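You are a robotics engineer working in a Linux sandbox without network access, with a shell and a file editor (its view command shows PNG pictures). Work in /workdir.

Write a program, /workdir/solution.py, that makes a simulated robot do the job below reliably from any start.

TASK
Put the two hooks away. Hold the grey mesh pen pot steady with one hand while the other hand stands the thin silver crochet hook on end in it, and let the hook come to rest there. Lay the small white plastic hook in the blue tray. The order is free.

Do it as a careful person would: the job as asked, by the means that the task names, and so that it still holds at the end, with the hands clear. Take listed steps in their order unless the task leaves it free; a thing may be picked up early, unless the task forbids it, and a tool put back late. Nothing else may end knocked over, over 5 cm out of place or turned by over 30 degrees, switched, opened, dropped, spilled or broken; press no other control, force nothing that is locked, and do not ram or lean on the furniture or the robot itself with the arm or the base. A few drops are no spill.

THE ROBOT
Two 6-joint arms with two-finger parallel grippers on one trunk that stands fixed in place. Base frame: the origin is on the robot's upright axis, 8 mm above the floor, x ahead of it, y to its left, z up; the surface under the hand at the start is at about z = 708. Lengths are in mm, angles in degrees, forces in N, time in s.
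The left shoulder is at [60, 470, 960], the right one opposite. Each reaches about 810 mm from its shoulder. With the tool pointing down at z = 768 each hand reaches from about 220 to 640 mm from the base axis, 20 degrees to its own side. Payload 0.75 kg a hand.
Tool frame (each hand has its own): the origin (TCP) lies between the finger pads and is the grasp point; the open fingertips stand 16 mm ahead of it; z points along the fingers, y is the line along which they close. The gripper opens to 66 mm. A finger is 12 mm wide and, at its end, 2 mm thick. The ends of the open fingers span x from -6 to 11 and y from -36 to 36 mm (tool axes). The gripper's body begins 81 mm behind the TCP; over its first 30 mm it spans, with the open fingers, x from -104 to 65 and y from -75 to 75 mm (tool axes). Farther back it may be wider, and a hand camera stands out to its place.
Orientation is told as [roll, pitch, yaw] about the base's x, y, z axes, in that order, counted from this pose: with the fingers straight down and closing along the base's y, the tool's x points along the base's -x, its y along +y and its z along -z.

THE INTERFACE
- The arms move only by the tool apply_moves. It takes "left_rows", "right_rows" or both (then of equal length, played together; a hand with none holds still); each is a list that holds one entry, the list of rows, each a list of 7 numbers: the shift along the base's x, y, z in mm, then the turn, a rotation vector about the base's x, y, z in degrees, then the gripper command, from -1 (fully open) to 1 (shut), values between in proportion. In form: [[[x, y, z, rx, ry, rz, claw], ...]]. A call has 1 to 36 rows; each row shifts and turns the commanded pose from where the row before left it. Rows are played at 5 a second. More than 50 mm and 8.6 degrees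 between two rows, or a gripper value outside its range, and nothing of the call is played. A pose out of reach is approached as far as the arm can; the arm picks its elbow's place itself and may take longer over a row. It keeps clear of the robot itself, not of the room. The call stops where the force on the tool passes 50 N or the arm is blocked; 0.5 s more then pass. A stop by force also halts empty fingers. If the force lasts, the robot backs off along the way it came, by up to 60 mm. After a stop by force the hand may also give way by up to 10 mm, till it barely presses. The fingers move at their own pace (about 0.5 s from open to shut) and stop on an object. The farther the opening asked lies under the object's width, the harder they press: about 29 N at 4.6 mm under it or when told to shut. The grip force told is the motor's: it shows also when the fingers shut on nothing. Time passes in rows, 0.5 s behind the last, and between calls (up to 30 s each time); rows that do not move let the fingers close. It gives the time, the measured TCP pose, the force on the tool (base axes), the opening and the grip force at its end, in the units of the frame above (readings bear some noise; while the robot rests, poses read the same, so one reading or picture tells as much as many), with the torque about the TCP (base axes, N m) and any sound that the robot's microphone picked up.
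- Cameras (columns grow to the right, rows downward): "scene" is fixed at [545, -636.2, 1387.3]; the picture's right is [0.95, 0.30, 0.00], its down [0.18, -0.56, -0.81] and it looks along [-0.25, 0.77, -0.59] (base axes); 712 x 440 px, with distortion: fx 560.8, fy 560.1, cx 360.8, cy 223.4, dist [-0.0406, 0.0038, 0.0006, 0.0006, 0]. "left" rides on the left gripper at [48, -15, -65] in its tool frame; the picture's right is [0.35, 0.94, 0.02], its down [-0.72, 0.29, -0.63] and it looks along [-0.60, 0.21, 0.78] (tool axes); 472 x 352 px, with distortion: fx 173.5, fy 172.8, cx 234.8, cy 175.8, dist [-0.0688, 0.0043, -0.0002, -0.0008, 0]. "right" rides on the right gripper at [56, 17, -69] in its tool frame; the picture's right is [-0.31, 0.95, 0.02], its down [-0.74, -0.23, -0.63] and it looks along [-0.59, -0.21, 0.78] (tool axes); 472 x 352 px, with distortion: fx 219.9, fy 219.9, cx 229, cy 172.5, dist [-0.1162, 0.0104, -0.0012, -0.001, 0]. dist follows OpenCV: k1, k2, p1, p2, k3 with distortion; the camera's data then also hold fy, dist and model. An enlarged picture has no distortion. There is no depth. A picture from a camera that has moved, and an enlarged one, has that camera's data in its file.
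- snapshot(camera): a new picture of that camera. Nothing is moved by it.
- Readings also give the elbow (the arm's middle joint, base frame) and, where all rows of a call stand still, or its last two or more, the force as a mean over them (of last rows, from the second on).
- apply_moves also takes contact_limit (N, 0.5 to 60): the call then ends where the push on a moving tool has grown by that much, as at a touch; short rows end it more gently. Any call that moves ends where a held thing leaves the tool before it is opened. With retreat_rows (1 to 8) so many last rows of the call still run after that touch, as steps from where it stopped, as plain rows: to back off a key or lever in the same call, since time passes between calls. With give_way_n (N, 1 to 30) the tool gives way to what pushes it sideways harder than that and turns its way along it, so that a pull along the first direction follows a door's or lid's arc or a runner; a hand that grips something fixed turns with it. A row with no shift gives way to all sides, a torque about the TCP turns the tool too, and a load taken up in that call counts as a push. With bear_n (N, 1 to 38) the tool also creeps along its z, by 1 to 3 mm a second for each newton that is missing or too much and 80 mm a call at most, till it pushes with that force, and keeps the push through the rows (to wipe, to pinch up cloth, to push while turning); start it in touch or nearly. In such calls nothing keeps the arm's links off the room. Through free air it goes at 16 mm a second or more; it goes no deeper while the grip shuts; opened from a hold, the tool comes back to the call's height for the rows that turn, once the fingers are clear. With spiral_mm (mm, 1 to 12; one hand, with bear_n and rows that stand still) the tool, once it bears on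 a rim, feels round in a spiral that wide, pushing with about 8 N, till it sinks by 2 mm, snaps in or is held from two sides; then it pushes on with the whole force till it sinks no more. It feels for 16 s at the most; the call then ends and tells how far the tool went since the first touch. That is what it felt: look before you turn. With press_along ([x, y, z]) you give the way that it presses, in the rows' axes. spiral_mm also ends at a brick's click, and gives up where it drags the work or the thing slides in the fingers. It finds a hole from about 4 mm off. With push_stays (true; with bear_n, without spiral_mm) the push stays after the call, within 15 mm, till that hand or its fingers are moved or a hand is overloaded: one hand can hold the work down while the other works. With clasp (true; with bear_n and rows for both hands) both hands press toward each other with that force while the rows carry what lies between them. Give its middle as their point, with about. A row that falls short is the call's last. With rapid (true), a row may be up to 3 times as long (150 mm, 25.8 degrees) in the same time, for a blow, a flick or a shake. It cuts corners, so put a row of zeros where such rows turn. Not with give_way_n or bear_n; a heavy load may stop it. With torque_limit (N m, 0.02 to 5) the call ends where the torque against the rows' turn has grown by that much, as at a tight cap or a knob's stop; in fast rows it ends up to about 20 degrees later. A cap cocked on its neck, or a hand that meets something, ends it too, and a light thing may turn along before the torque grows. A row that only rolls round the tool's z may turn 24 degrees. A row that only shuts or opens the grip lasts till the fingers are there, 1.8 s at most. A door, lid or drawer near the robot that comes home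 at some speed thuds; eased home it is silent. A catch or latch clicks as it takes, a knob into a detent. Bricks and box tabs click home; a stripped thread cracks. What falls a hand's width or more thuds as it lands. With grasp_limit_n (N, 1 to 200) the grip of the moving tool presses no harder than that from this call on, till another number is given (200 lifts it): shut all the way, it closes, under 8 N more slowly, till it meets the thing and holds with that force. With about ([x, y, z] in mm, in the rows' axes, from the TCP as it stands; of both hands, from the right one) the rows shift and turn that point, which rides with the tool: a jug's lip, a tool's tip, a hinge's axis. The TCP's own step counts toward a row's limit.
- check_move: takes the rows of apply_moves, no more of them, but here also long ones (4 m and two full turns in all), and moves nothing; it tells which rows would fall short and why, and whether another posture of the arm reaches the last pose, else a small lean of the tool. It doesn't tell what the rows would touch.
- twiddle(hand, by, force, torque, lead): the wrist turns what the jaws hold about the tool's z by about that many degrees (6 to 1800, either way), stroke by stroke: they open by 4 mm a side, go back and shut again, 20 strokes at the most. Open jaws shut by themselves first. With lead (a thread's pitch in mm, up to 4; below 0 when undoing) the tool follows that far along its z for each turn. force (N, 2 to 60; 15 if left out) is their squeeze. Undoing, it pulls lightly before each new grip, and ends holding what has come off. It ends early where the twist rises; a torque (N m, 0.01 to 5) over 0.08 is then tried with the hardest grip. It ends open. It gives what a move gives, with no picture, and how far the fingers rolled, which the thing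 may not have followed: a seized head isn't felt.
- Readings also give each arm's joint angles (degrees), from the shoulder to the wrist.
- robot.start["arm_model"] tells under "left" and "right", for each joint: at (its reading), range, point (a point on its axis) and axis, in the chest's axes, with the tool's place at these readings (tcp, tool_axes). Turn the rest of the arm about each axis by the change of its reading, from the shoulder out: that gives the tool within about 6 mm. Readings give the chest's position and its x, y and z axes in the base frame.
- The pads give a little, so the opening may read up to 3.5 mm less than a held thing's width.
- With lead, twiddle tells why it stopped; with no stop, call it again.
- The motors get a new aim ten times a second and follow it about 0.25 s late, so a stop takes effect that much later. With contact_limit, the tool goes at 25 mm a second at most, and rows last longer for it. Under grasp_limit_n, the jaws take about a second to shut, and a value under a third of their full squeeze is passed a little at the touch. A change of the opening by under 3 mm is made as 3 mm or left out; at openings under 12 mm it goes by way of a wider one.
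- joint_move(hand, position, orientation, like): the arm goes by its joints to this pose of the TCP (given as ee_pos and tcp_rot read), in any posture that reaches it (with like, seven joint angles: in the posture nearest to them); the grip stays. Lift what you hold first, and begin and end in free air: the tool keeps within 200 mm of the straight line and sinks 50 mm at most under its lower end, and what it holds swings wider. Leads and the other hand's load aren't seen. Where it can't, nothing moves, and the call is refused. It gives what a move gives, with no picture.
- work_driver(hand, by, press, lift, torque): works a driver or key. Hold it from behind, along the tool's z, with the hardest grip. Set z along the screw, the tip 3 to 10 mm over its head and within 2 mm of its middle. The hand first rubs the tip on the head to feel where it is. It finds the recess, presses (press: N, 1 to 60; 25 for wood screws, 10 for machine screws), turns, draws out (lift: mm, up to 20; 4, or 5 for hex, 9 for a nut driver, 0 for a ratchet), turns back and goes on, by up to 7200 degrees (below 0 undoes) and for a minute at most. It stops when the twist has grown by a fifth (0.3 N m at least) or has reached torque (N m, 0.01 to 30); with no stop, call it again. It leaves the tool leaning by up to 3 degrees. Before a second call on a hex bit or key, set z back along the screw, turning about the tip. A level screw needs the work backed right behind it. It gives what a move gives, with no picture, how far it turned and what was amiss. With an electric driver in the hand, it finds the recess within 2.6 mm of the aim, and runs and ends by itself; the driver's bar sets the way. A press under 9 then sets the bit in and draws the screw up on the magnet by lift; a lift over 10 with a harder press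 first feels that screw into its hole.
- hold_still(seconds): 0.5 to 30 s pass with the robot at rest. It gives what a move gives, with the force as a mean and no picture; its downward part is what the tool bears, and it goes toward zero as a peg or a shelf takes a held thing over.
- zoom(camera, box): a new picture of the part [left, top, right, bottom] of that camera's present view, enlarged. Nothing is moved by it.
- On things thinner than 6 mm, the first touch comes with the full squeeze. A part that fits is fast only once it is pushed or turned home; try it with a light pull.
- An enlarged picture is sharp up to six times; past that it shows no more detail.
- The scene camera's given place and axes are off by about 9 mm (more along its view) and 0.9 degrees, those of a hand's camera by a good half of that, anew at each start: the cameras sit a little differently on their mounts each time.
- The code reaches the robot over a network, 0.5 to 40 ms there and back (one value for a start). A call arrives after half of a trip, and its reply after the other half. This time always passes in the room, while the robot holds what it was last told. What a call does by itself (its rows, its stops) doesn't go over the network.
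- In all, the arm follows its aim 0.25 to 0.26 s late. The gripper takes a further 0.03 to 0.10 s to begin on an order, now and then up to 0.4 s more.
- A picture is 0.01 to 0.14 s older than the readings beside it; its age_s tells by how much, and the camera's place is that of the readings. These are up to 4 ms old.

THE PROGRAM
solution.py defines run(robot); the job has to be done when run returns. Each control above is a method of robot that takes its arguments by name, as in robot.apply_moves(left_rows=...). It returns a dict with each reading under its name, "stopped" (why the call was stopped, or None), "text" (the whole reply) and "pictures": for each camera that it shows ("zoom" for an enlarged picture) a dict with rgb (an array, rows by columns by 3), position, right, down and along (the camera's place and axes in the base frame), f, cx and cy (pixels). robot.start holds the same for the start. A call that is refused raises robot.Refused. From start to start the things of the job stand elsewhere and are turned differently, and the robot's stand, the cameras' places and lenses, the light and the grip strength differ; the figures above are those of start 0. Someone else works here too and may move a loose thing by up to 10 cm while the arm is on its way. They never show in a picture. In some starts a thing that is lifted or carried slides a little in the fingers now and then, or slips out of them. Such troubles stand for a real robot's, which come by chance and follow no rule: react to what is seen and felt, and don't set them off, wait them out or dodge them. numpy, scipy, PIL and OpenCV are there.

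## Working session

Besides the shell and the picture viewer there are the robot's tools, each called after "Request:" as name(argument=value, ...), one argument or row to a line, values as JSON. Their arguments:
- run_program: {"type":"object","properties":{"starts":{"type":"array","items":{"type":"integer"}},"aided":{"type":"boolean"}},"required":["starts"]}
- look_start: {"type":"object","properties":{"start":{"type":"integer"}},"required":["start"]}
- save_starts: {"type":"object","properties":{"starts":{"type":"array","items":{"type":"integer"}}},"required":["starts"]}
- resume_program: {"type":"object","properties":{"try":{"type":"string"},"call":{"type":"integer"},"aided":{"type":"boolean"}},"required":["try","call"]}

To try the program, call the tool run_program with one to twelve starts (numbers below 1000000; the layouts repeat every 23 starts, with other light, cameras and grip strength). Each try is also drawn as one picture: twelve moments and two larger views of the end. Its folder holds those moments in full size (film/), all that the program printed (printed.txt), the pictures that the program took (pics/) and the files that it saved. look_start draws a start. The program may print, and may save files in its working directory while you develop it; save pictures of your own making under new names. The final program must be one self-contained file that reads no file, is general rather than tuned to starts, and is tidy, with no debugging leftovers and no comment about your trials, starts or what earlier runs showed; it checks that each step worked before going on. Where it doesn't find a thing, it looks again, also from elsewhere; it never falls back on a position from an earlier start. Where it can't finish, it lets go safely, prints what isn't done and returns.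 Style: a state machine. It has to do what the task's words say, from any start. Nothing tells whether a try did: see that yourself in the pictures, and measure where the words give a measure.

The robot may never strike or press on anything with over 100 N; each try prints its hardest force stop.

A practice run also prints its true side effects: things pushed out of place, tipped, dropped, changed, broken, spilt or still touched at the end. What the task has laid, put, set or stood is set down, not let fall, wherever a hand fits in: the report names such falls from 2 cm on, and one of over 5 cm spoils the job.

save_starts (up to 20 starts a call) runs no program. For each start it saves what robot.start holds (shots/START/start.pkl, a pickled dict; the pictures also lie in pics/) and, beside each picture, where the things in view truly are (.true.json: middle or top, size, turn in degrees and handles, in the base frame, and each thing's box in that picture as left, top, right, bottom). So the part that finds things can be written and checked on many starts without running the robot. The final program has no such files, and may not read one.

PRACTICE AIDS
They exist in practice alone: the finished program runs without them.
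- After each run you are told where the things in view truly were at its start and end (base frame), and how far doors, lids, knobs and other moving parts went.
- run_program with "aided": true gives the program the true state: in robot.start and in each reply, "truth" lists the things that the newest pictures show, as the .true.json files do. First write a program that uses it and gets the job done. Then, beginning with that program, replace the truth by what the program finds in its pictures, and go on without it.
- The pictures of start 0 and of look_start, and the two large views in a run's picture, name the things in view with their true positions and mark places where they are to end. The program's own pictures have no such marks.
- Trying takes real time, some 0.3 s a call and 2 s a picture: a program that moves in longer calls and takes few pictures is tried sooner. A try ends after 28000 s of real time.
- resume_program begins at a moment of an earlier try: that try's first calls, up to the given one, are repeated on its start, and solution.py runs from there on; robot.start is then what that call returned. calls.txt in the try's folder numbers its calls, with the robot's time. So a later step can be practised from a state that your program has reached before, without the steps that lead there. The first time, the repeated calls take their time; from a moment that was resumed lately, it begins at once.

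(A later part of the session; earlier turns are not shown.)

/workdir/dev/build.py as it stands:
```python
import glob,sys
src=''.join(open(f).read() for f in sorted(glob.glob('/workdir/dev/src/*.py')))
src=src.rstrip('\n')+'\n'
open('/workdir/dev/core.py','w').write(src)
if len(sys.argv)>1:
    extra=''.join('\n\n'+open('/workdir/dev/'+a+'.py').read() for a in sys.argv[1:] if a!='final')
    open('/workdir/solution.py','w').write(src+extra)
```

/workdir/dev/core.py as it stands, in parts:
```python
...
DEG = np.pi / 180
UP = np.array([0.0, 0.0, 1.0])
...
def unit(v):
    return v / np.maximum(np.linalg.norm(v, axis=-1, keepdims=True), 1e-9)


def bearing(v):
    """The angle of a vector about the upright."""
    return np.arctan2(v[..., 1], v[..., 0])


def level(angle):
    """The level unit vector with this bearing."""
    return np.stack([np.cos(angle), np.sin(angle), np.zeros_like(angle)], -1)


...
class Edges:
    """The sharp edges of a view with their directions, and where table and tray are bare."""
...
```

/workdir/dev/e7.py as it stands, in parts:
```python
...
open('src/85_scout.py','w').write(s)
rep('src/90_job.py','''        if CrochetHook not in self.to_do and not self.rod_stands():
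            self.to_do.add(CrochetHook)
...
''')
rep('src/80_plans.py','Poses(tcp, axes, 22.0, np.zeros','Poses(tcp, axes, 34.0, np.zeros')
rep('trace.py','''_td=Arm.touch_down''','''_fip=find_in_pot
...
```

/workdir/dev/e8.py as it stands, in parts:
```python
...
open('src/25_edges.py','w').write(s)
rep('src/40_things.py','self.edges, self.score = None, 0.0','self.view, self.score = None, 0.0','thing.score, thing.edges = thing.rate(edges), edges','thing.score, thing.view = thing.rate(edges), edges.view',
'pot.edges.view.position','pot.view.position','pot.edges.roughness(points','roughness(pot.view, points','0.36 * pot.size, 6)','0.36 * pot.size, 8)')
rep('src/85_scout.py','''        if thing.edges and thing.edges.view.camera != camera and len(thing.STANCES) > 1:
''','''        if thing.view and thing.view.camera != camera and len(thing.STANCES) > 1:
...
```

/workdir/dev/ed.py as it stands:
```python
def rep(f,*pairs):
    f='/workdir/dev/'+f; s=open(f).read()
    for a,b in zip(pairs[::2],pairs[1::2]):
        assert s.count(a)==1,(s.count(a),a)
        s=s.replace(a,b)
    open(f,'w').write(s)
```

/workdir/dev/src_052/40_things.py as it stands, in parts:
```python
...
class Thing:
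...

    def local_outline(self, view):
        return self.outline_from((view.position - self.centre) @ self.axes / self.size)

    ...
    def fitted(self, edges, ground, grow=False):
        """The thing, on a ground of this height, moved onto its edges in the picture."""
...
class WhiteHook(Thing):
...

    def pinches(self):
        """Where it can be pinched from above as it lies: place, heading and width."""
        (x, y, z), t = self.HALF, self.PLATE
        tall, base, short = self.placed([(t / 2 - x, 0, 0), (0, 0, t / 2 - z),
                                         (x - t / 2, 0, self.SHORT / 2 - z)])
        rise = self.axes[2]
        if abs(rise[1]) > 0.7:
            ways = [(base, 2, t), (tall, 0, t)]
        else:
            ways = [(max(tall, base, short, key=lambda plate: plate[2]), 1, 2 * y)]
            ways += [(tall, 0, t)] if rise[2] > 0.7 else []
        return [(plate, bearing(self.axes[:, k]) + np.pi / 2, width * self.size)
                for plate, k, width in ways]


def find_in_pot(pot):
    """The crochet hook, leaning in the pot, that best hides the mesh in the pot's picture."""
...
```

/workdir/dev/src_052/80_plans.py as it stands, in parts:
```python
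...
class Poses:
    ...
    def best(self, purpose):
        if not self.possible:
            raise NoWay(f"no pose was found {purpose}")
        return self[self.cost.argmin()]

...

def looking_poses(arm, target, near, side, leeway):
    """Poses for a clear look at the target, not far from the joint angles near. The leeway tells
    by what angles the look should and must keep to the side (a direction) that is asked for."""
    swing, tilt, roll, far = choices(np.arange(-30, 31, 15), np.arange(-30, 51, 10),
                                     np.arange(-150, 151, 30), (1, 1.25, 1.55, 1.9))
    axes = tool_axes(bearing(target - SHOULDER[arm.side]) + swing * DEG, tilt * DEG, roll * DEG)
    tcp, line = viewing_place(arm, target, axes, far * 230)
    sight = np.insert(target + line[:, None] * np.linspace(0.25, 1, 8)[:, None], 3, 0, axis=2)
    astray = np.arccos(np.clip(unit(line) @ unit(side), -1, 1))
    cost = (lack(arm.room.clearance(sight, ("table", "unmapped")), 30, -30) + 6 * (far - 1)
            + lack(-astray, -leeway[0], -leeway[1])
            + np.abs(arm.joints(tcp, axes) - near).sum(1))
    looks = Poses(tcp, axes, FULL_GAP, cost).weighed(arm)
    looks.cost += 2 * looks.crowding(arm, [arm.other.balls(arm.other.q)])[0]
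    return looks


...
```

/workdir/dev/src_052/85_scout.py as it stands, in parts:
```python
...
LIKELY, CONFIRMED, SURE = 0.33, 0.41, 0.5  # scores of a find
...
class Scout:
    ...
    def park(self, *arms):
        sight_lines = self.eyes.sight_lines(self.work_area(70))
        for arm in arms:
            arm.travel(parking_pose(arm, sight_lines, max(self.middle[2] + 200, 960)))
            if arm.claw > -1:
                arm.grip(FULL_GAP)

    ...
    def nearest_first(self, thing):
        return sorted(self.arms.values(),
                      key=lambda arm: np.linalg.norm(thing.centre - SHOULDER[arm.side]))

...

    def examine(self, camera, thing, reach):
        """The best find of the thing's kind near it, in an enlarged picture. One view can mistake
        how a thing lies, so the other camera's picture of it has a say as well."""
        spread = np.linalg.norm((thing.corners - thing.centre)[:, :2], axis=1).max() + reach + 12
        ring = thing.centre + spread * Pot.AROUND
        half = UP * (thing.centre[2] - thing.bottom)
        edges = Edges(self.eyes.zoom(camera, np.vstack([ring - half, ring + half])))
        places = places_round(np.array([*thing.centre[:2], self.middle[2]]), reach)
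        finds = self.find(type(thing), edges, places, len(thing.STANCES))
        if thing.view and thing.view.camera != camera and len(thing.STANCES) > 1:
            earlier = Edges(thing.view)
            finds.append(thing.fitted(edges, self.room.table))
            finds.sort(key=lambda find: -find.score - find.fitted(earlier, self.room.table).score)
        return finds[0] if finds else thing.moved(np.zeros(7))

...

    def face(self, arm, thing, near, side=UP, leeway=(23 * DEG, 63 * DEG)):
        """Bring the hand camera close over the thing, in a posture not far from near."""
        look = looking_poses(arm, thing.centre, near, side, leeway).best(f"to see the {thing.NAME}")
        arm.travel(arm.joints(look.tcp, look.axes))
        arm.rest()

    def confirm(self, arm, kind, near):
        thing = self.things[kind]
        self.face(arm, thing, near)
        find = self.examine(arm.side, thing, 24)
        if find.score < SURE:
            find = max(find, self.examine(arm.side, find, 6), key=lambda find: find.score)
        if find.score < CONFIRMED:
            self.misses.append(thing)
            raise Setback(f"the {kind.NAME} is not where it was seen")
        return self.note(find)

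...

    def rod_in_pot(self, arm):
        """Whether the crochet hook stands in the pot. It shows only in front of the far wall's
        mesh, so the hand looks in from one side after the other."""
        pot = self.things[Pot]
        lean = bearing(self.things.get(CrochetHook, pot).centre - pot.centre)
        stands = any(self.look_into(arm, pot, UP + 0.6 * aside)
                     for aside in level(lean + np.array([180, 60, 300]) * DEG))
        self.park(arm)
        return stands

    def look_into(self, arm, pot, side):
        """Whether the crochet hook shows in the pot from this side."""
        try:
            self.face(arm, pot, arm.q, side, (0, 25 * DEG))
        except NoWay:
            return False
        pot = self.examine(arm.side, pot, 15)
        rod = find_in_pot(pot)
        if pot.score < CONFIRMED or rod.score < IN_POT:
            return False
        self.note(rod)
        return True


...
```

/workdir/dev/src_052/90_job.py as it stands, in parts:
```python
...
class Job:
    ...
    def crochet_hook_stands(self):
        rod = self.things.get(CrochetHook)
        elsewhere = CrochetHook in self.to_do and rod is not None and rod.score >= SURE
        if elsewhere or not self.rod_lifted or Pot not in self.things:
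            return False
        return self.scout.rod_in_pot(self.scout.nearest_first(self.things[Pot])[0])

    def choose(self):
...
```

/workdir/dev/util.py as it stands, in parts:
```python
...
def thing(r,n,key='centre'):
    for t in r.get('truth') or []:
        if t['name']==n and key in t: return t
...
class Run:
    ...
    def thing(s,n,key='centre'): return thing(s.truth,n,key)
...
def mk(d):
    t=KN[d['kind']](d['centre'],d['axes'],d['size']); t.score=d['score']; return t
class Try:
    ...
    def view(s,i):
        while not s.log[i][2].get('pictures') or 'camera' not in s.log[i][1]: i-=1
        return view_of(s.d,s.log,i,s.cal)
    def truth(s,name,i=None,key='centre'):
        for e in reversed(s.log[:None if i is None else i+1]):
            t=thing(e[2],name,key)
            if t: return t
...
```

```bash
cd /workdir/dev && python3 - <<'EOF'
from ed import rep
rep('src/85_scout.py',
'''    def examine(self, camera, thing, reach):
        """The best find of the thing's kind near it, in an enlarged picture. One view can mistake
        how a thing lies, so the other camera's picture of it has a say as well."""
''',
'''    def examine(self, camera, thing, reach, earlier=None):
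        """The best find of the thing's kind near it, in an enlarged picture. One view can mistake
        how a thing lies, so an earlier one from elsewhere has a say as well."""
''',
'''        if thing.view and thing.view.camera != camera and len(thing.STANCES) > 1:
            earlier = Edges(thing.view)
            finds.append(thing.fitted(edges, self.room.table))
            finds.sort(key=lambda find: -find.score - find.fitted(earlier, self.room.table).score)
''',
'''        earlier = earlier or thing.view or edges.view
        if len(thing.STANCES) > 1 and np.linalg.norm(earlier.position - edges.view.position) > 50:
            witness = Edges(earlier)
            finds.append(thing.fitted(edges, self.room.table))
            finds.sort(key=lambda find: -find.score - find.fitted(witness, self.room.table).score)
''',
'''    def face(self, arm, thing, near, side=UP, leeway=(23 * DEG, 63 * DEG)):
        """Bring the hand camera close over the thing, in a posture not far from near."""
        look = looking_poses(arm, thing.centre, near, side, leeway).best(f"to see the {thing.NAME}")
''',
'''    def face(self, arm, thing, near, sides, leeway=(23 * DEG, 63 * DEG)):
        """Bring the hand camera close over the thing, in a posture not far from near."""
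        looks = looking_poses(arm, thing.centre, near, sides, leeway)
        look = looks.best(f"to see the {thing.NAME}")
''',
'''        self.face(arm, thing, near)
        find = self.examine(arm.side, thing, 24)
        if find.score < SURE:
            find = max(find, self.examine(arm.side, find, 6), key=lambda find: find.score)
''',
'''        self.face(arm, thing, near, thing.best_sides())
        find = self.examine(arm.side, thing, 24)
        if find.score < SURE:
            closer = self.examine(arm.side, find, 6, thing.view)
            find = max(find, closer, key=lambda find: find.score)
''',
'''    def rod_in_pot(self, arm):
        """Whether the crochet hook stands in the pot. It shows only in front of the far wall's
        mesh, so the hand looks in from one side after the other."""
''',
'''    def rod_in_pot(self):
        """Whether the crochet hook stands in the pot. It shows only in front of the far wall's
        mesh, so the hands look in from one side after the other."""
''',
'''        stands = any(self.look_into(arm, pot, UP + 0.6 * aside)
                     for aside in level(lean + np.array([180, 60, 300]) * DEG))
        self.park(arm)
        return stands
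''',
'''        sides = UP + 0.6 * level(lean + np.array([180, 120, 240, 60, 300, 0]) * DEG)
        for arm in self.nearest_first(pot):
            stands = any(self.look_into(arm, pot, side) for side in sides)
            self.park(arm)
            if stands:
                return True
        return False
''',
'''self.face(arm, pot, arm.q, side, (0, 25 * DEG))''','''self.face(arm, pot, arm.q, side[None], (0, 25 * DEG))''')
rep('src/90_job.py',
'''        if elsewhere or not self.rod_lifted or Pot not in self.things:
            return False
        return self.scout.rod_in_pot(self.scout.nearest_first(self.things[Pot])[0])
''',
'''        return self.rod_lifted and not elsewhere and Pot in self.things and self.scout.rod_in_pot()
''')
rep('src/80_plans.py',
'''def looking_poses(arm, target, near, side, leeway):''','''def looking_poses(arm, target, near, sides, leeway):''',
'''keep to the side (a direction) that is asked for."""''','''keep to one of the sides (directions) asked for."""''',
'''np.arccos(np.clip(unit(line) @ unit(side), -1, 1))''','''np.arccos(np.clip((unit(line) @ unit(sides).T).max(1), -1, 1))''')
rep('src/40_things.py',
'''    def local_outline(self, view):
''',
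'''    def best_sides(self):
        """The directions from which it is best looked at."""
        return UP[None]

    def local_outline(self, view):
''',
'''    def pinches(self):
''',
'''    def best_sides(self):
        return UP + np.outer([-0.9, 0.9], self.axes[:, 1] * [1, 1, 0])

    def pinches(self):
''')
EOF
python3 build.py devlog trace; cat > t49.py <<'EOF'
from util import *
from multiprocessing import Pool
def one(d):
    out=[]
    try: r=Try(d)
    except Exception as e: return out
    for i,t,k in r.notes:
        res=k.get('result')
        if t=='examine' and res and res['kind']=='Pot' and res['score']>0.41 and k['args'][0]!='scene':
            p=mk(res); p.view=r.view(i); e=p.view.position-p.centre
            if np.linalg.norm(e)>450: continue
            rod=r.truth('crochet hook',i); tp=r.truth('pen pot',i)
            if not rod or not tp or np.linalg.norm(p.centre-tp['centre'])>15: continue
            inside=np.linalg.norm((np.array(rod['centre'])-tp['centre'])[:2])<40
            rel=(bearing(np.array(rod['centre'])-tp['centre'])-bearing(-e))/DEG
            out.append((inside,find_in_pot(p).score,np.degrees(np.arccos(unit(e)[2])),np.linalg.norm(e),abs((rel+180)%360-180)))
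    return out
if __name__=='__main__':
    ds=[d for d in sorted(glob.glob('/workdir/runs/0[3-5]*')) if os.path.exists(d+'/log.pkl') and os.path.exists(d+'/pics')]
    A=np.array([x for o in Pool(4).map(one,ds) for x in o])
    np.set_printoptions(precision=2)
    E=A[A[:,0]==0]; print('empty',len(E),np.percentile(E[:,1],[50,90,99,100])); print(E[np.argsort(-E[:,1])[:6]])
    print('empty, oblique',(E[:,2]>12).sum(),np.sort(E[E[:,2]>12,1])[-5:])
    F=A[A[:,0]==1]
    for lo,hi in((0,30),(30,60),(60,90),(90,120),(120,181)):
        s=F[(F[:,4]>=lo)&(F[:,4]<hi)]; print(lo,hi,len(s),np.sort(s[:,1])[:12])
EOF
OMP_NUM_THREADS=1 timeout 550 python3 t49.py
```

```text
empty 87 [0.21 0.28 0.32 0.35]
[[  0.     0.35  37.45 290.88 163.28]
 [  0.     0.32  24.41 374.51  83.08]
 [  0.     0.32  27.84 222.01 143.63]
 [  0.     0.31  24.99 222.91 151.08]
 [  0.     0.3   28.19 224.11 143.43]
 [  0.     0.29  25.39 223.21 170.31]]
empty, oblique 80 [0.3  0.31 0.32 0.32 0.35]
0 30 37 [0.27 0.31 0.38 0.45 0.5  0.52 0.53 0.54 0.56 0.57 0.58 0.58]
30 60 13 [0.23 0.39 0.54 0.55 0.61 0.62 0.64 0.66 0.69 0.69 0.69 0.75]
60 90 9 [0.5  0.54 0.54 0.59 0.59 0.6  0.61 0.62 0.64]
90 120 11 [0.32 0.34 0.35 0.35 0.46 0.49 0.51 0.52 0.56 0.58 0.59]
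120 181 25 [0.26 0.27 0.27 0.28 0.28 0.28 0.29 0.31 0.33 0.34 0.35 0.36]
```

Request:
run_program(
  starts=[4013,91,4016,1005,4010],
  aided=true,
)

```text
start 4013: the program ran to its end; ended at 293 s after 197 calls; force stops 0; side effects: none; picture: runs/054_start4013/film.png
truly, at the start (base frame, mm): pen pot middle [501.0, 23.0, 833.0], turned -105.0 degrees; crochet hook middle [520.0, 278.0, 787.0], turned -150.0 degrees; pot top [501.0, 23.0, 789.0], turned -105.0 degrees; white printed hook middle [405.0, 188.0, 799.0], turned -31.0 degrees; blue parts tray top [525.0, 125.0, 788.0], turned -97.0 degrees; blue parts tray middle [525.0, 125.0, 798.0], turned -7.0 degrees; press heater switch middle [615.0, -111.0, 819.0], turned to -12.0 degrees (shut -12.0, open 12.0)
truly, at the end (base frame, mm): pen pot middle [503.0, 23.0, 833.0], turned -108.0 degrees; crochet hook middle [527.0, 16.0, 847.0], turned -4.0 degrees; pot top [503.0, 23.0, 789.0], turned -108.0 degrees; white printed hook middle [526.0, 123.0, 803.0], turned -30.0 degrees; blue parts tray top [526.0, 124.0, 788.0], turned -97.0 degrees; dryer start key middle [598.0, -354.0, 828.0], slid to -0.0 (shut 0.0, open 2.0); dryer heat dial middle [586.0, -486.0, 838.0], turned to 0.0 degrees (shut 0.0, open 90.0); blue parts tray middle [526.0, 124.0, 798.0], turned -7.0 degrees; blue mounting block middle [591.0, -294.0, 795.0], turned -5.0 degrees
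truly, parts that move: press heater switch turns from -12 (shut) to 12 (open) degrees: -12 at the start, -12 to -12 on the way, -12 at the end; press handle slides from 0 (shut) to 46 (open) mm: -0 at the start, -0 to -0 on the way, -0 at the end; dryer start key slides from 0 (shut) to 2 (open) mm: -0 at the start, -0 to -0 on the way, -0 at the end; dryer lid turns from 0 (shut) to 100 (open) degrees: -0 at the start, -0 to -0 on the way, -0 at the end; dryer heat dial turns from 0 (shut) to 90 (open) degrees: 0 at the start, 0 to 0 on the way, 0 at the end; brass insert slides from 0 (shut) to 5 (open) mm: 0 at the start, 0 to 0 on the way, 0 at the end; plate cleaner bottle trigger turns from 0 (shut) to 20 (open) degrees: -0 at the start, -0 to -0 on the way, -0 at the end; kitchen scale tare button slides from 0 (shut) to 2 (open) mm: -0 at the start, -0 to -0 on the way, -0 at the end
Setback in PICK_WHITE_HOOK: the white hook is no longer under the hand.

start 91: the program ran to its end; ended at 415 s after 300 calls; force stops 0; side effects: none; picture: runs/054_start91/film.png
truly, at the start (base frame, mm): pen pot middle [626.0, 269.0, 866.0], turned 75.0 degrees; crochet hook middle [403.0, 573.0, 817.0], turned -2.0 degrees; pot top [626.0, 269.0, 818.0], turned 75.0 degrees; white printed hook middle [355.0, 481.0, 830.0], turned -153.0 degrees; blue parts tray top [541.0, 416.0, 817.0], turned -79.0 degrees; blue parts tray middle [541.0, 416.0, 828.0], turned 11.0 degrees; kitchen scale tare button middle [634.0, 505.0, 835.0], slid to -0.0 (shut 0.0, open 2.0); press plug middle [694.0, 373.0, 859.0], turned 7.0 degrees; plate cleaner bottle middle [631.0, 748.0, 934.0], turned -112.0 degrees
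truly, at the end (base frame, mm): pen pot middle [628.0, 268.0, 866.0], turned 75.0 degrees; crochet hook middle [635.0, 291.0, 880.0], turned -146.0 degrees; pot top [628.0, 268.0, 818.0], turned 75.0 degrees; white printed hook middle [542.0, 416.0, 834.0], turned -168.0 degrees; blue parts tray top [542.0, 416.0, 817.0], turned -79.0 degrees
truly, parts that move: kitchen scale tare button slides from 0 (shut) to 2 (open) mm: -0 at the start, -0 to -0 on the way, -0 at the end; press handle slides from 0 (shut) to 47 (open) mm: -0 at the start, -0 to -0 on the way, -0 at the end; dryer heat dial turns from 0 (shut) to 90 (open) degrees: 0 at the start, 0 to 0 on the way, 0 at the end; press heater switch turns from -12 (shut) to 12 (open) degrees: -12 at the start, -12 to -12 on the way, -12 at the end; dryer lid turns from 0 (shut) to 100 (open) degrees: -0 at the start, -0 to -0 on the way, -0 at the end; brass insert slides from 0 (shut) to 6 (open) mm: 0 at the start, 0 to 0 on the way, 0 at the end; dryer start key slides from 0 (shut) to 2 (open) mm: -0 at the start, -0 to -0 on the way, -0 at the end
Setback in PICK_WHITE_HOOK: the white hook is no longer under the hand.

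start 4016: the program ran to its end; ended at 276 s after 170 calls; force stops 0; side effects: none; picture: runs/054_start4016/film.png
truly, at the start (base frame, mm): pen pot middle [462.0, -26.0, 856.0], turned 111.0 degrees; crochet hook middle [432.0, 442.0, 808.0], turned -107.0 degrees; pot top [462.0, -26.0, 809.0], turned 111.0 degrees; white printed hook middle [342.0, 319.0, 821.0], turned -178.0 degrees; blue parts tray top [520.0, 177.0, 808.0], turned 20.0 degrees; plate cleaner bottle trigger middle [583.0, 501.0, 994.0], turned to -0.0 degrees (shut 0.0, open 20.0); blue parts tray middle [520.0, 177.0, 820.0], turned 110.0 degrees; plate cleaner bottle middle [554.0, 516.0, 923.0], turned 152.0 degrees; press heater switch middle [647.0, -35.0, 841.0], turned to -12.0 degrees (shut -12.0, open 12.0); kitchen scale tare button middle [591.0, 298.0, 825.0], slid to -0.0 (shut 0.0, open 2.0); press cord middle [670.0, 64.0, 826.0]; press handle middle [725.0, -112.0, 955.0], slid to -0.0 (shut 0.0, open 47.0); press plug middle [651.0, 171.0, 849.0], turned 5.0 degrees; insert press middle [713.0, -92.0, 918.0], turned 5.0 degrees; blue mounting block middle [657.0, -224.0, 816.0], turned 5.0 degrees; kitchen scale middle [679.0, 359.0, 815.0], turned -88.0 degrees
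truly, at the end (base frame, mm): pen pot middle [464.0, -23.0, 856.0], turned 107.0 degrees; crochet hook middle [437.0, -27.0, 871.0], turned -8.0 degrees; pot top [464.0, -23.0, 809.0], turned 107.0 degrees; white printed hook middle [522.0, 175.0, 825.0], turned 152.0 degrees; blue parts tray top [521.0, 177.0, 808.0], turned 20.0 degrees; plate cleaner bottle middle [554.0, 516.0, 923.0], turned 152.0 degrees; plate cleaner bottle trigger middle [583.0, 501.0, 994.0], turned to -0.0 degrees (shut 0.0, open 20.0); blue parts tray middle [521.0, 177.0, 820.0], turned 110.0 degrees; kitchen scale tare button middle [591.0, 298.0, 825.0], slid to -0.0 (shut 0.0, open 2.0)
truly, parts that move: plate cleaner bottle trigger turns from 0 (shut) to 20 (open) degrees: -0 at the start, -0 to -0 on the way, -0 at the end; press heater switch turns from -12 (shut) to 12 (open) degrees: -12 at the start, -12 to -12 on the way, -12 at the end; kitchen scale tare button slides from 0 (shut) to 2 (open) mm: -0 at the start, -0 to -0 on the way, -0 at the end; press handle slides from 0 (shut) to 47 (open) mm: -0 at the start, -0 to -0 on the way, -0 at the end; brass insert slides from 0 (shut) to 5 (open) mm: 0 at the start, 0 to 0 on the way, 0 at the end

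start 1005: the program ran to its end; ended at 308 s after 182 calls; force stops 0; side effects: none; picture: runs/054_start1005/film.png
truly, at the start (base frame, mm): pen pot middle [356.0, 51.0, 780.0], turned -81.0 degrees; crochet hook middle [314.0, 427.0, 732.0], turned -177.0 degrees; pot top [356.0, 51.0, 734.0], turned -81.0 degrees; white printed hook middle [225.0, 303.0, 745.0], turned 92.0 degrees; blue parts tray top [362.0, 259.0, 733.0], turned -179.0 degrees; plate cleaner bottle trigger middle [484.0, 538.0, 902.0], turned to -0.0 degrees (shut 0.0, open 20.0); press handle middle [545.0, -63.0, 866.0], slid to -0.0 (shut 0.0, open 43.0); press heater switch middle [484.0, 16.0, 762.0], turned to -12.0 degrees (shut -12.0, open 12.0); plate cleaner bottle middle [458.0, 552.0, 837.0], turned 152.0 degrees; blue mounting block middle [429.0, -153.0, 739.0], turned 10.0 degrees; press cord middle [517.0, 103.0, 749.0]; insert press middle [537.0, -44.0, 832.0], turned -3.0 degrees; blue parts tray middle [362.0, 259.0, 743.0], turned -89.0 degrees; press plug middle [514.0, 201.0, 770.0], turned -3.0 degrees; dryer start key middle [479.0, -211.0, 770.0], slid to -0.0 (shut 0.0, open 1.0); kitchen scale tare button middle [493.0, 312.0, 748.0], slid to -0.0 (shut 0.0, open 2.0)
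truly, at the end (base frame, mm): pen pot middle [356.0, 48.0, 780.0], turned -81.0 degrees; crochet hook middle [384.0, 46.0, 796.0], turned 178.0 degrees; pot top [356.0, 48.0, 734.0], turned -81.0 degrees; white printed hook middle [365.0, 256.0, 749.0], turned 32.0 degrees; blue parts tray top [362.0, 259.0, 733.0], turned -179.0 degrees; blue parts tray middle [362.0, 259.0, 743.0], turned -89.0 degrees; plate cleaner bottle trigger middle [484.0, 538.0, 902.0], turned to -0.0 degrees (shut 0.0, open 20.0); kitchen scale tare button middle [493.0, 312.0, 748.0], slid to -0.0 (shut 0.0, open 2.0); press plug middle [514.0, 201.0, 770.0], turned -3.0 degrees; plate cleaner bottle middle [458.0, 552.0, 837.0], turned 152.0 degrees; dryer heat dial middle [473.0, -335.0, 780.0], turned to 0.0 degrees (shut 0.0, open 90.0); dryer start key middle [479.0, -211.0, 770.0], slid to -0.0 (shut 0.0, open 1.0); kitchen scale middle [578.0, 361.0, 738.0], turned -93.0 degrees; blue mounting block middle [429.0, -153.0, 739.0], turned 10.0 degrees; dryer plug middle [600.0, 198.0, 770.0], turned -3.0 degrees; press cord middle [517.0, 103.0, 749.0]
truly, parts that move: plate cleaner bottle trigger turns from 0 (shut) to 20 (open) degrees: -0 at the start, -0 to -0 on the way, -0 at the end; press handle slides from 0 (shut) to 43 (open) mm: -0 at the start, -0 to -0 on the way, -0 at the end; press heater switch turns from -12 (shut) to 12 (open) degrees: -12 at the start, -12 to -12 on the way, -12 at the end; dryer start key slides from 0 (shut) to 1 (open) mm: -0 at the start, -0 to -0 on the way, -0 at the end; kitchen scale tare button slides from 0 (shut) to 2 (open) mm: -0 at the start, -0 to -0 on the way, -0 at the end; dryer heat dial turns from 0 (shut) to 90 (open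) degrees: 0 at the start, 0 to 0 on the way, 0 at the end; dryer lid turns from 0 (shut) to 100 (open) degrees: -0 at the start, -0 to -0 on the way, -0 at the end; light strip switch turns from -12 (shut) to 12 (open) degrees: 12 at the start, 12 to 12 on the way, 12 at the end

start 4010: the program ran to its end; ended at 256 s after 169 calls; force stops 0; side effects: none; picture: runs/054_start4010/film.png
truly, at the start (base frame, mm): pen pot middle [381.0, -21.0, 748.0], turned -178.0 degrees; crochet hook middle [284.0, 408.0, 707.0], turned 137.0 degrees; pot top [381.0, -21.0, 708.0], turned -178.0 degrees; white printed hook middle [350.0, 293.0, 718.0], turned 174.0 degrees; blue parts tray top [379.0, 173.0, 708.0], turned 17.0 degrees; plate cleaner bottle trigger middle [508.0, 523.0, 872.0], turned to -0.0 degrees (shut 0.0, open 20.0); plate cleaner bottle middle [480.0, 519.0, 809.0], turned -173.0 degrees; blue parts tray middle [379.0, 173.0, 718.0], turned 107.0 degrees; press heater switch middle [492.0, -16.0, 736.0], turned to -12.0 degrees (shut -12.0, open 12.0); press handle middle [554.0, -91.0, 837.0], slid to -0.0 (shut 0.0, open 41.0); press cord middle [521.0, 69.0, 723.0]; press plug middle [515.0, 164.0, 744.0], turned -1.0 degrees; kitchen scale tare button middle [478.0, 285.0, 723.0], slid to -0.0 (shut 0.0, open 2.0); insert press middle [545.0, -72.0, 804.0], turned -1.0 degrees; lid middle [582.0, 471.0, 742.0], turned -91.0 degrees; kitchen scale middle [558.0, 335.0, 713.0], turned -91.0 degrees
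truly, at the end (base frame, mm): pen pot middle [380.0, -17.0, 748.0], turned -173.0 degrees; crochet hook middle [403.0, -11.0, 762.0], turned 10.0 degrees; pot top [380.0, -17.0, 708.0], turned -173.0 degrees; white printed hook middle [379.0, 171.0, 722.0], turned 174.0 degrees; blue parts tray top [380.0, 173.0, 708.0], turned 17.0 degrees; blue parts tray middle [380.0, 173.0, 718.0], turned 107.0 degrees; dryer heat dial middle [493.0, -356.0, 753.0], turned to 0.0 degrees (shut 0.0, open 90.0); kitchen scale tare button middle [478.0, 285.0, 723.0], slid to -0.0 (shut 0.0, open 2.0); dryer start key middle [494.0, -235.0, 744.0], slid to -0.0 (shut 0.0, open 1.0); plate cleaner bottle middle [480.0, 519.0, 809.0], turned -173.0 degrees; plate cleaner bottle trigger middle [508.0, 523.0, 872.0], turned to -0.0 degrees (shut 0.0, open 20.0); brass insert middle [484.0, -183.0, 725.0], slid to 0.0 (shut 0.0, open 5.0); blue mounting block middle [484.0, -183.0, 714.0], turned -1.0 degrees; press plug middle [515.0, 164.0, 744.0], turned -1.0 degrees; spool dryer middle [573.0, -304.0, 740.0], turned -1.0 degrees; model dial middle [570.0, -482.0, 763.0], turned to 0.0 degrees (shut 0.0, open 90.0)
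truly, parts that move: plate cleaner bottle trigger turns from 0 (shut) to 20 (open) degrees: -0 at the start, -0 to -0 on the way, -0 at the end; press heater switch turns from -12 (shut) to 12 (open) degrees: -12 at the start, -12 to -12 on the way, -12 at the end; press handle slides from 0 (shut) to 41 (open) mm: -0 at the start, -0 to -0 on the way, -0 at the end; kitchen scale tare button slides from 0 (shut) to 2 (open) mm: -0 at the start, -0 to -0 on the way, -0 at the end; brass insert slides from 0 (shut) to 5 (open) mm: 0 at the start, 0 to 0 on the way, 0 at the end; dryer start key slides from 0 (shut) to 1 (open) mm: -0 at the start, -0 to -0 on the way, -0 at the end; dryer heat dial turns from 0 (shut) to 90 (open) degrees: 0 at the start, 0 to 0 on the way, 0 at the end; model dial turns from 0 (shut) to 90 (open) degrees: 0 at the start, 0 to 0 on the way, 0 at the end
```

```bash
cd /workdir/dev && for s in 4013 91 4016 1005 4010; do echo == $s; grep -E "confirm . *.*WhiteHook|last_look .* WhiteHook|in_pot|examine scene 15 -> <white.*sc-?0\.[0-3]" ../runs/054_start$s/out.txt | cut -c1-150; done; python3 build.py final && python3 lint.py /workdir/solution.py; grep -n -i "truth\|open(\|pickle\|devlog" /workdir/solution.py; sed -n 1,40p /workdir/solution.py
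```

```text
== 4013
[65] confirm left WhiteHook -> <white hook [404.2 187.4 801. ] yaw-31 up[0. 0. 1.] s98.1 sc0.57 err [-0.8 -0.6  2. ]> 
[68] !! last_look left WhiteHook -> Setback the white hook is no longer under the hand
[73] examine scene 15 -> <white hook [411.4 183.7 801. ] yaw-22 up[0. 0. 1.] s98.1 sc0.06 err [-15.6  44.7   2. ]> 
[86] confirm left WhiteHook -> <white hook [428.  139.7 801. ] yaw-30 up[0. 0. 1.] s98.3 sc0.66 err [1.  0.7 2. ]> 
[91] last_look left WhiteHook -> <white hook [428.9 140.3 801. ] yaw-29 up[0. 0. 1.] s98.3 sc0.84 err [1.9 1.3 2. ]> 
[196] in_pot left <crochet hook [517.3  21.8 844.3] yaw-20 up[0.9 0.  0.4] s96.7 sc0.64 err [-9.7  5.8 -2.7]>
[197] rod_in_pot -> True 
== 91
[64] confirm left WhiteHook -> <white hook [354.7 482.2 829.8] yaw-154 up[0. 0. 1.] s105.1 sc0.51 err [-0.3  1.2 -0.2]> 
[67] !! last_look left WhiteHook -> Setback the white hook is no longer under the hand
[72] examine scene 15 -> <white hook [349.2 472.6 829.8] yaw-156 up[0. 0. 1.] s105.1 sc-0.05 err [-33.8  64.6  -0.2]> 
[84] confirm left WhiteHook -> <white hook [382.9 408.7 829.8] yaw-168 up[0. 0. 1.] s105.2 sc0.72 err [-0.1  0.7 -0.2]> 
[87] last_look left WhiteHook -> <white hook [382.7 408.3 829.8] yaw-168 up[0. 0. 1.] s105.2 sc0.79 err [-0.3  0.3 -0.2]> 
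[260] in_pot left <crochet hook [492.6  87.4 879. ] yaw75 up[0.9 0.  0.3] s102.5 sc0.69 err [-1.4 -0.6 -1. ]>
[261] rod_in_pot -> True 
[299] in_pot left <crochet hook [644.9 283.7 874.1] yaw97 up[0.9 0.  0.5] s102.6 sc0.50 err [ 9.9 -7.3 -5.9]>
[300] rod_in_pot -> True 
== 4016
[68] confirm left WhiteHook -> <white hook [344.5 316.1 823.4] yaw-179 up[0. 0. 1.] s102.5 sc0.66 err [ 2.5 -2.9  2.4]> 
[71] last_look left WhiteHook -> <white hook [345.1 316.3 823.4] yaw-179 up[0. 0. 1.] s102.5 sc0.81 err [ 3.1 -2.7  2.4]> 
[169] in_pot right <crochet hook [433.9 -26.7 874.5] yaw-126 up[1.  0.  0.1] s100.6 sc0.51 err [-3.1  0.3  3.5]>
[170] rod_in_pot -> True 
== 1005
[83] confirm left WhiteHook -> <white hook [224.  302.9 747.3] yaw91 up[0. 0. 1.] s101.3 sc0.59 err [-1.  -0.1  2.3]> 
[86] last_look left WhiteHook -> <white hook [222.9 302.4 747.3] yaw92 up[0. 0. 1.] s101.3 sc0.75 err [-2.1 -0.6  2.3]> 
[181] in_pot left <crochet hook [383.9  45.8 797.4] yaw9 up[1.  0.  0.2] s99.2 sc0.63 err [-0.1 -0.2  1.4]>
[182] rod_in_pot -> True 
== 4010
[65] confirm left WhiteHook -> <white hook [349.4 296.7 718.5] yaw174 up[0. 0. 1.] s89.2 sc0.56 err [-0.6  3.7  0.5]> 
[68] last_look left WhiteHook -> <white hook [349.7 297.1 718.5] yaw174 up[0. 0. 1.] s89.2 sc0.66 err [-0.3  4.1  0.5]> 
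[168] in_pot right <crochet hook [390.3 -12.5 757.4] yaw25 up[0.9 0.  0.4] s86.6 sc0.70 err [-12.7  -1.5  -4.6]>
[169] rod_in_pot -> True 
undefined set()
unused ['__getitem__', '__lt__']
unused attrs []
unknown self attrs set()
long [] lines 2071
"""Put the two hooks away.

The arms and cameras are first calibrated on the blue tray. One hand then lays the white hook
in the tray. After that one hand holds the pen pot by its rim while the other stands the
crochet hook in it. A pot that only one hand can reach is fetched for this and put back.

After each part of the job, and after any setback, the table is surveyed anew, and the next
step is chosen by what is seen. The state machine is the class Job, at the end of this file.

Lengths are in mm and angles in radians; places are given in the base frame.
"""
import contextlib
import copy
import enum
import itertools

import cv2
import numpy as np
from scipy import ndimage
from scipy.optimize import least_squares, minimize
from scipy.spatial.distance import cdist
from scipy.spatial.transform import Rotation

DEG = np.pi / 180
UP = np.array([0.0, 0.0, 1.0])


class Setback(Exception):
    """A step did not work."""


class NoWay(Setback):
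    """No pose or path was found for a step, so nothing has been moved."""


# --------------------------------------------------------------------------------------
# Geometry and kinematics
# --------------------------------------------------------------------------------------

SHOULDER = {"left": np.array([60.0, 470.0, 960.0]), "right": np.array([60.0, -470.0, 960.0])}
```

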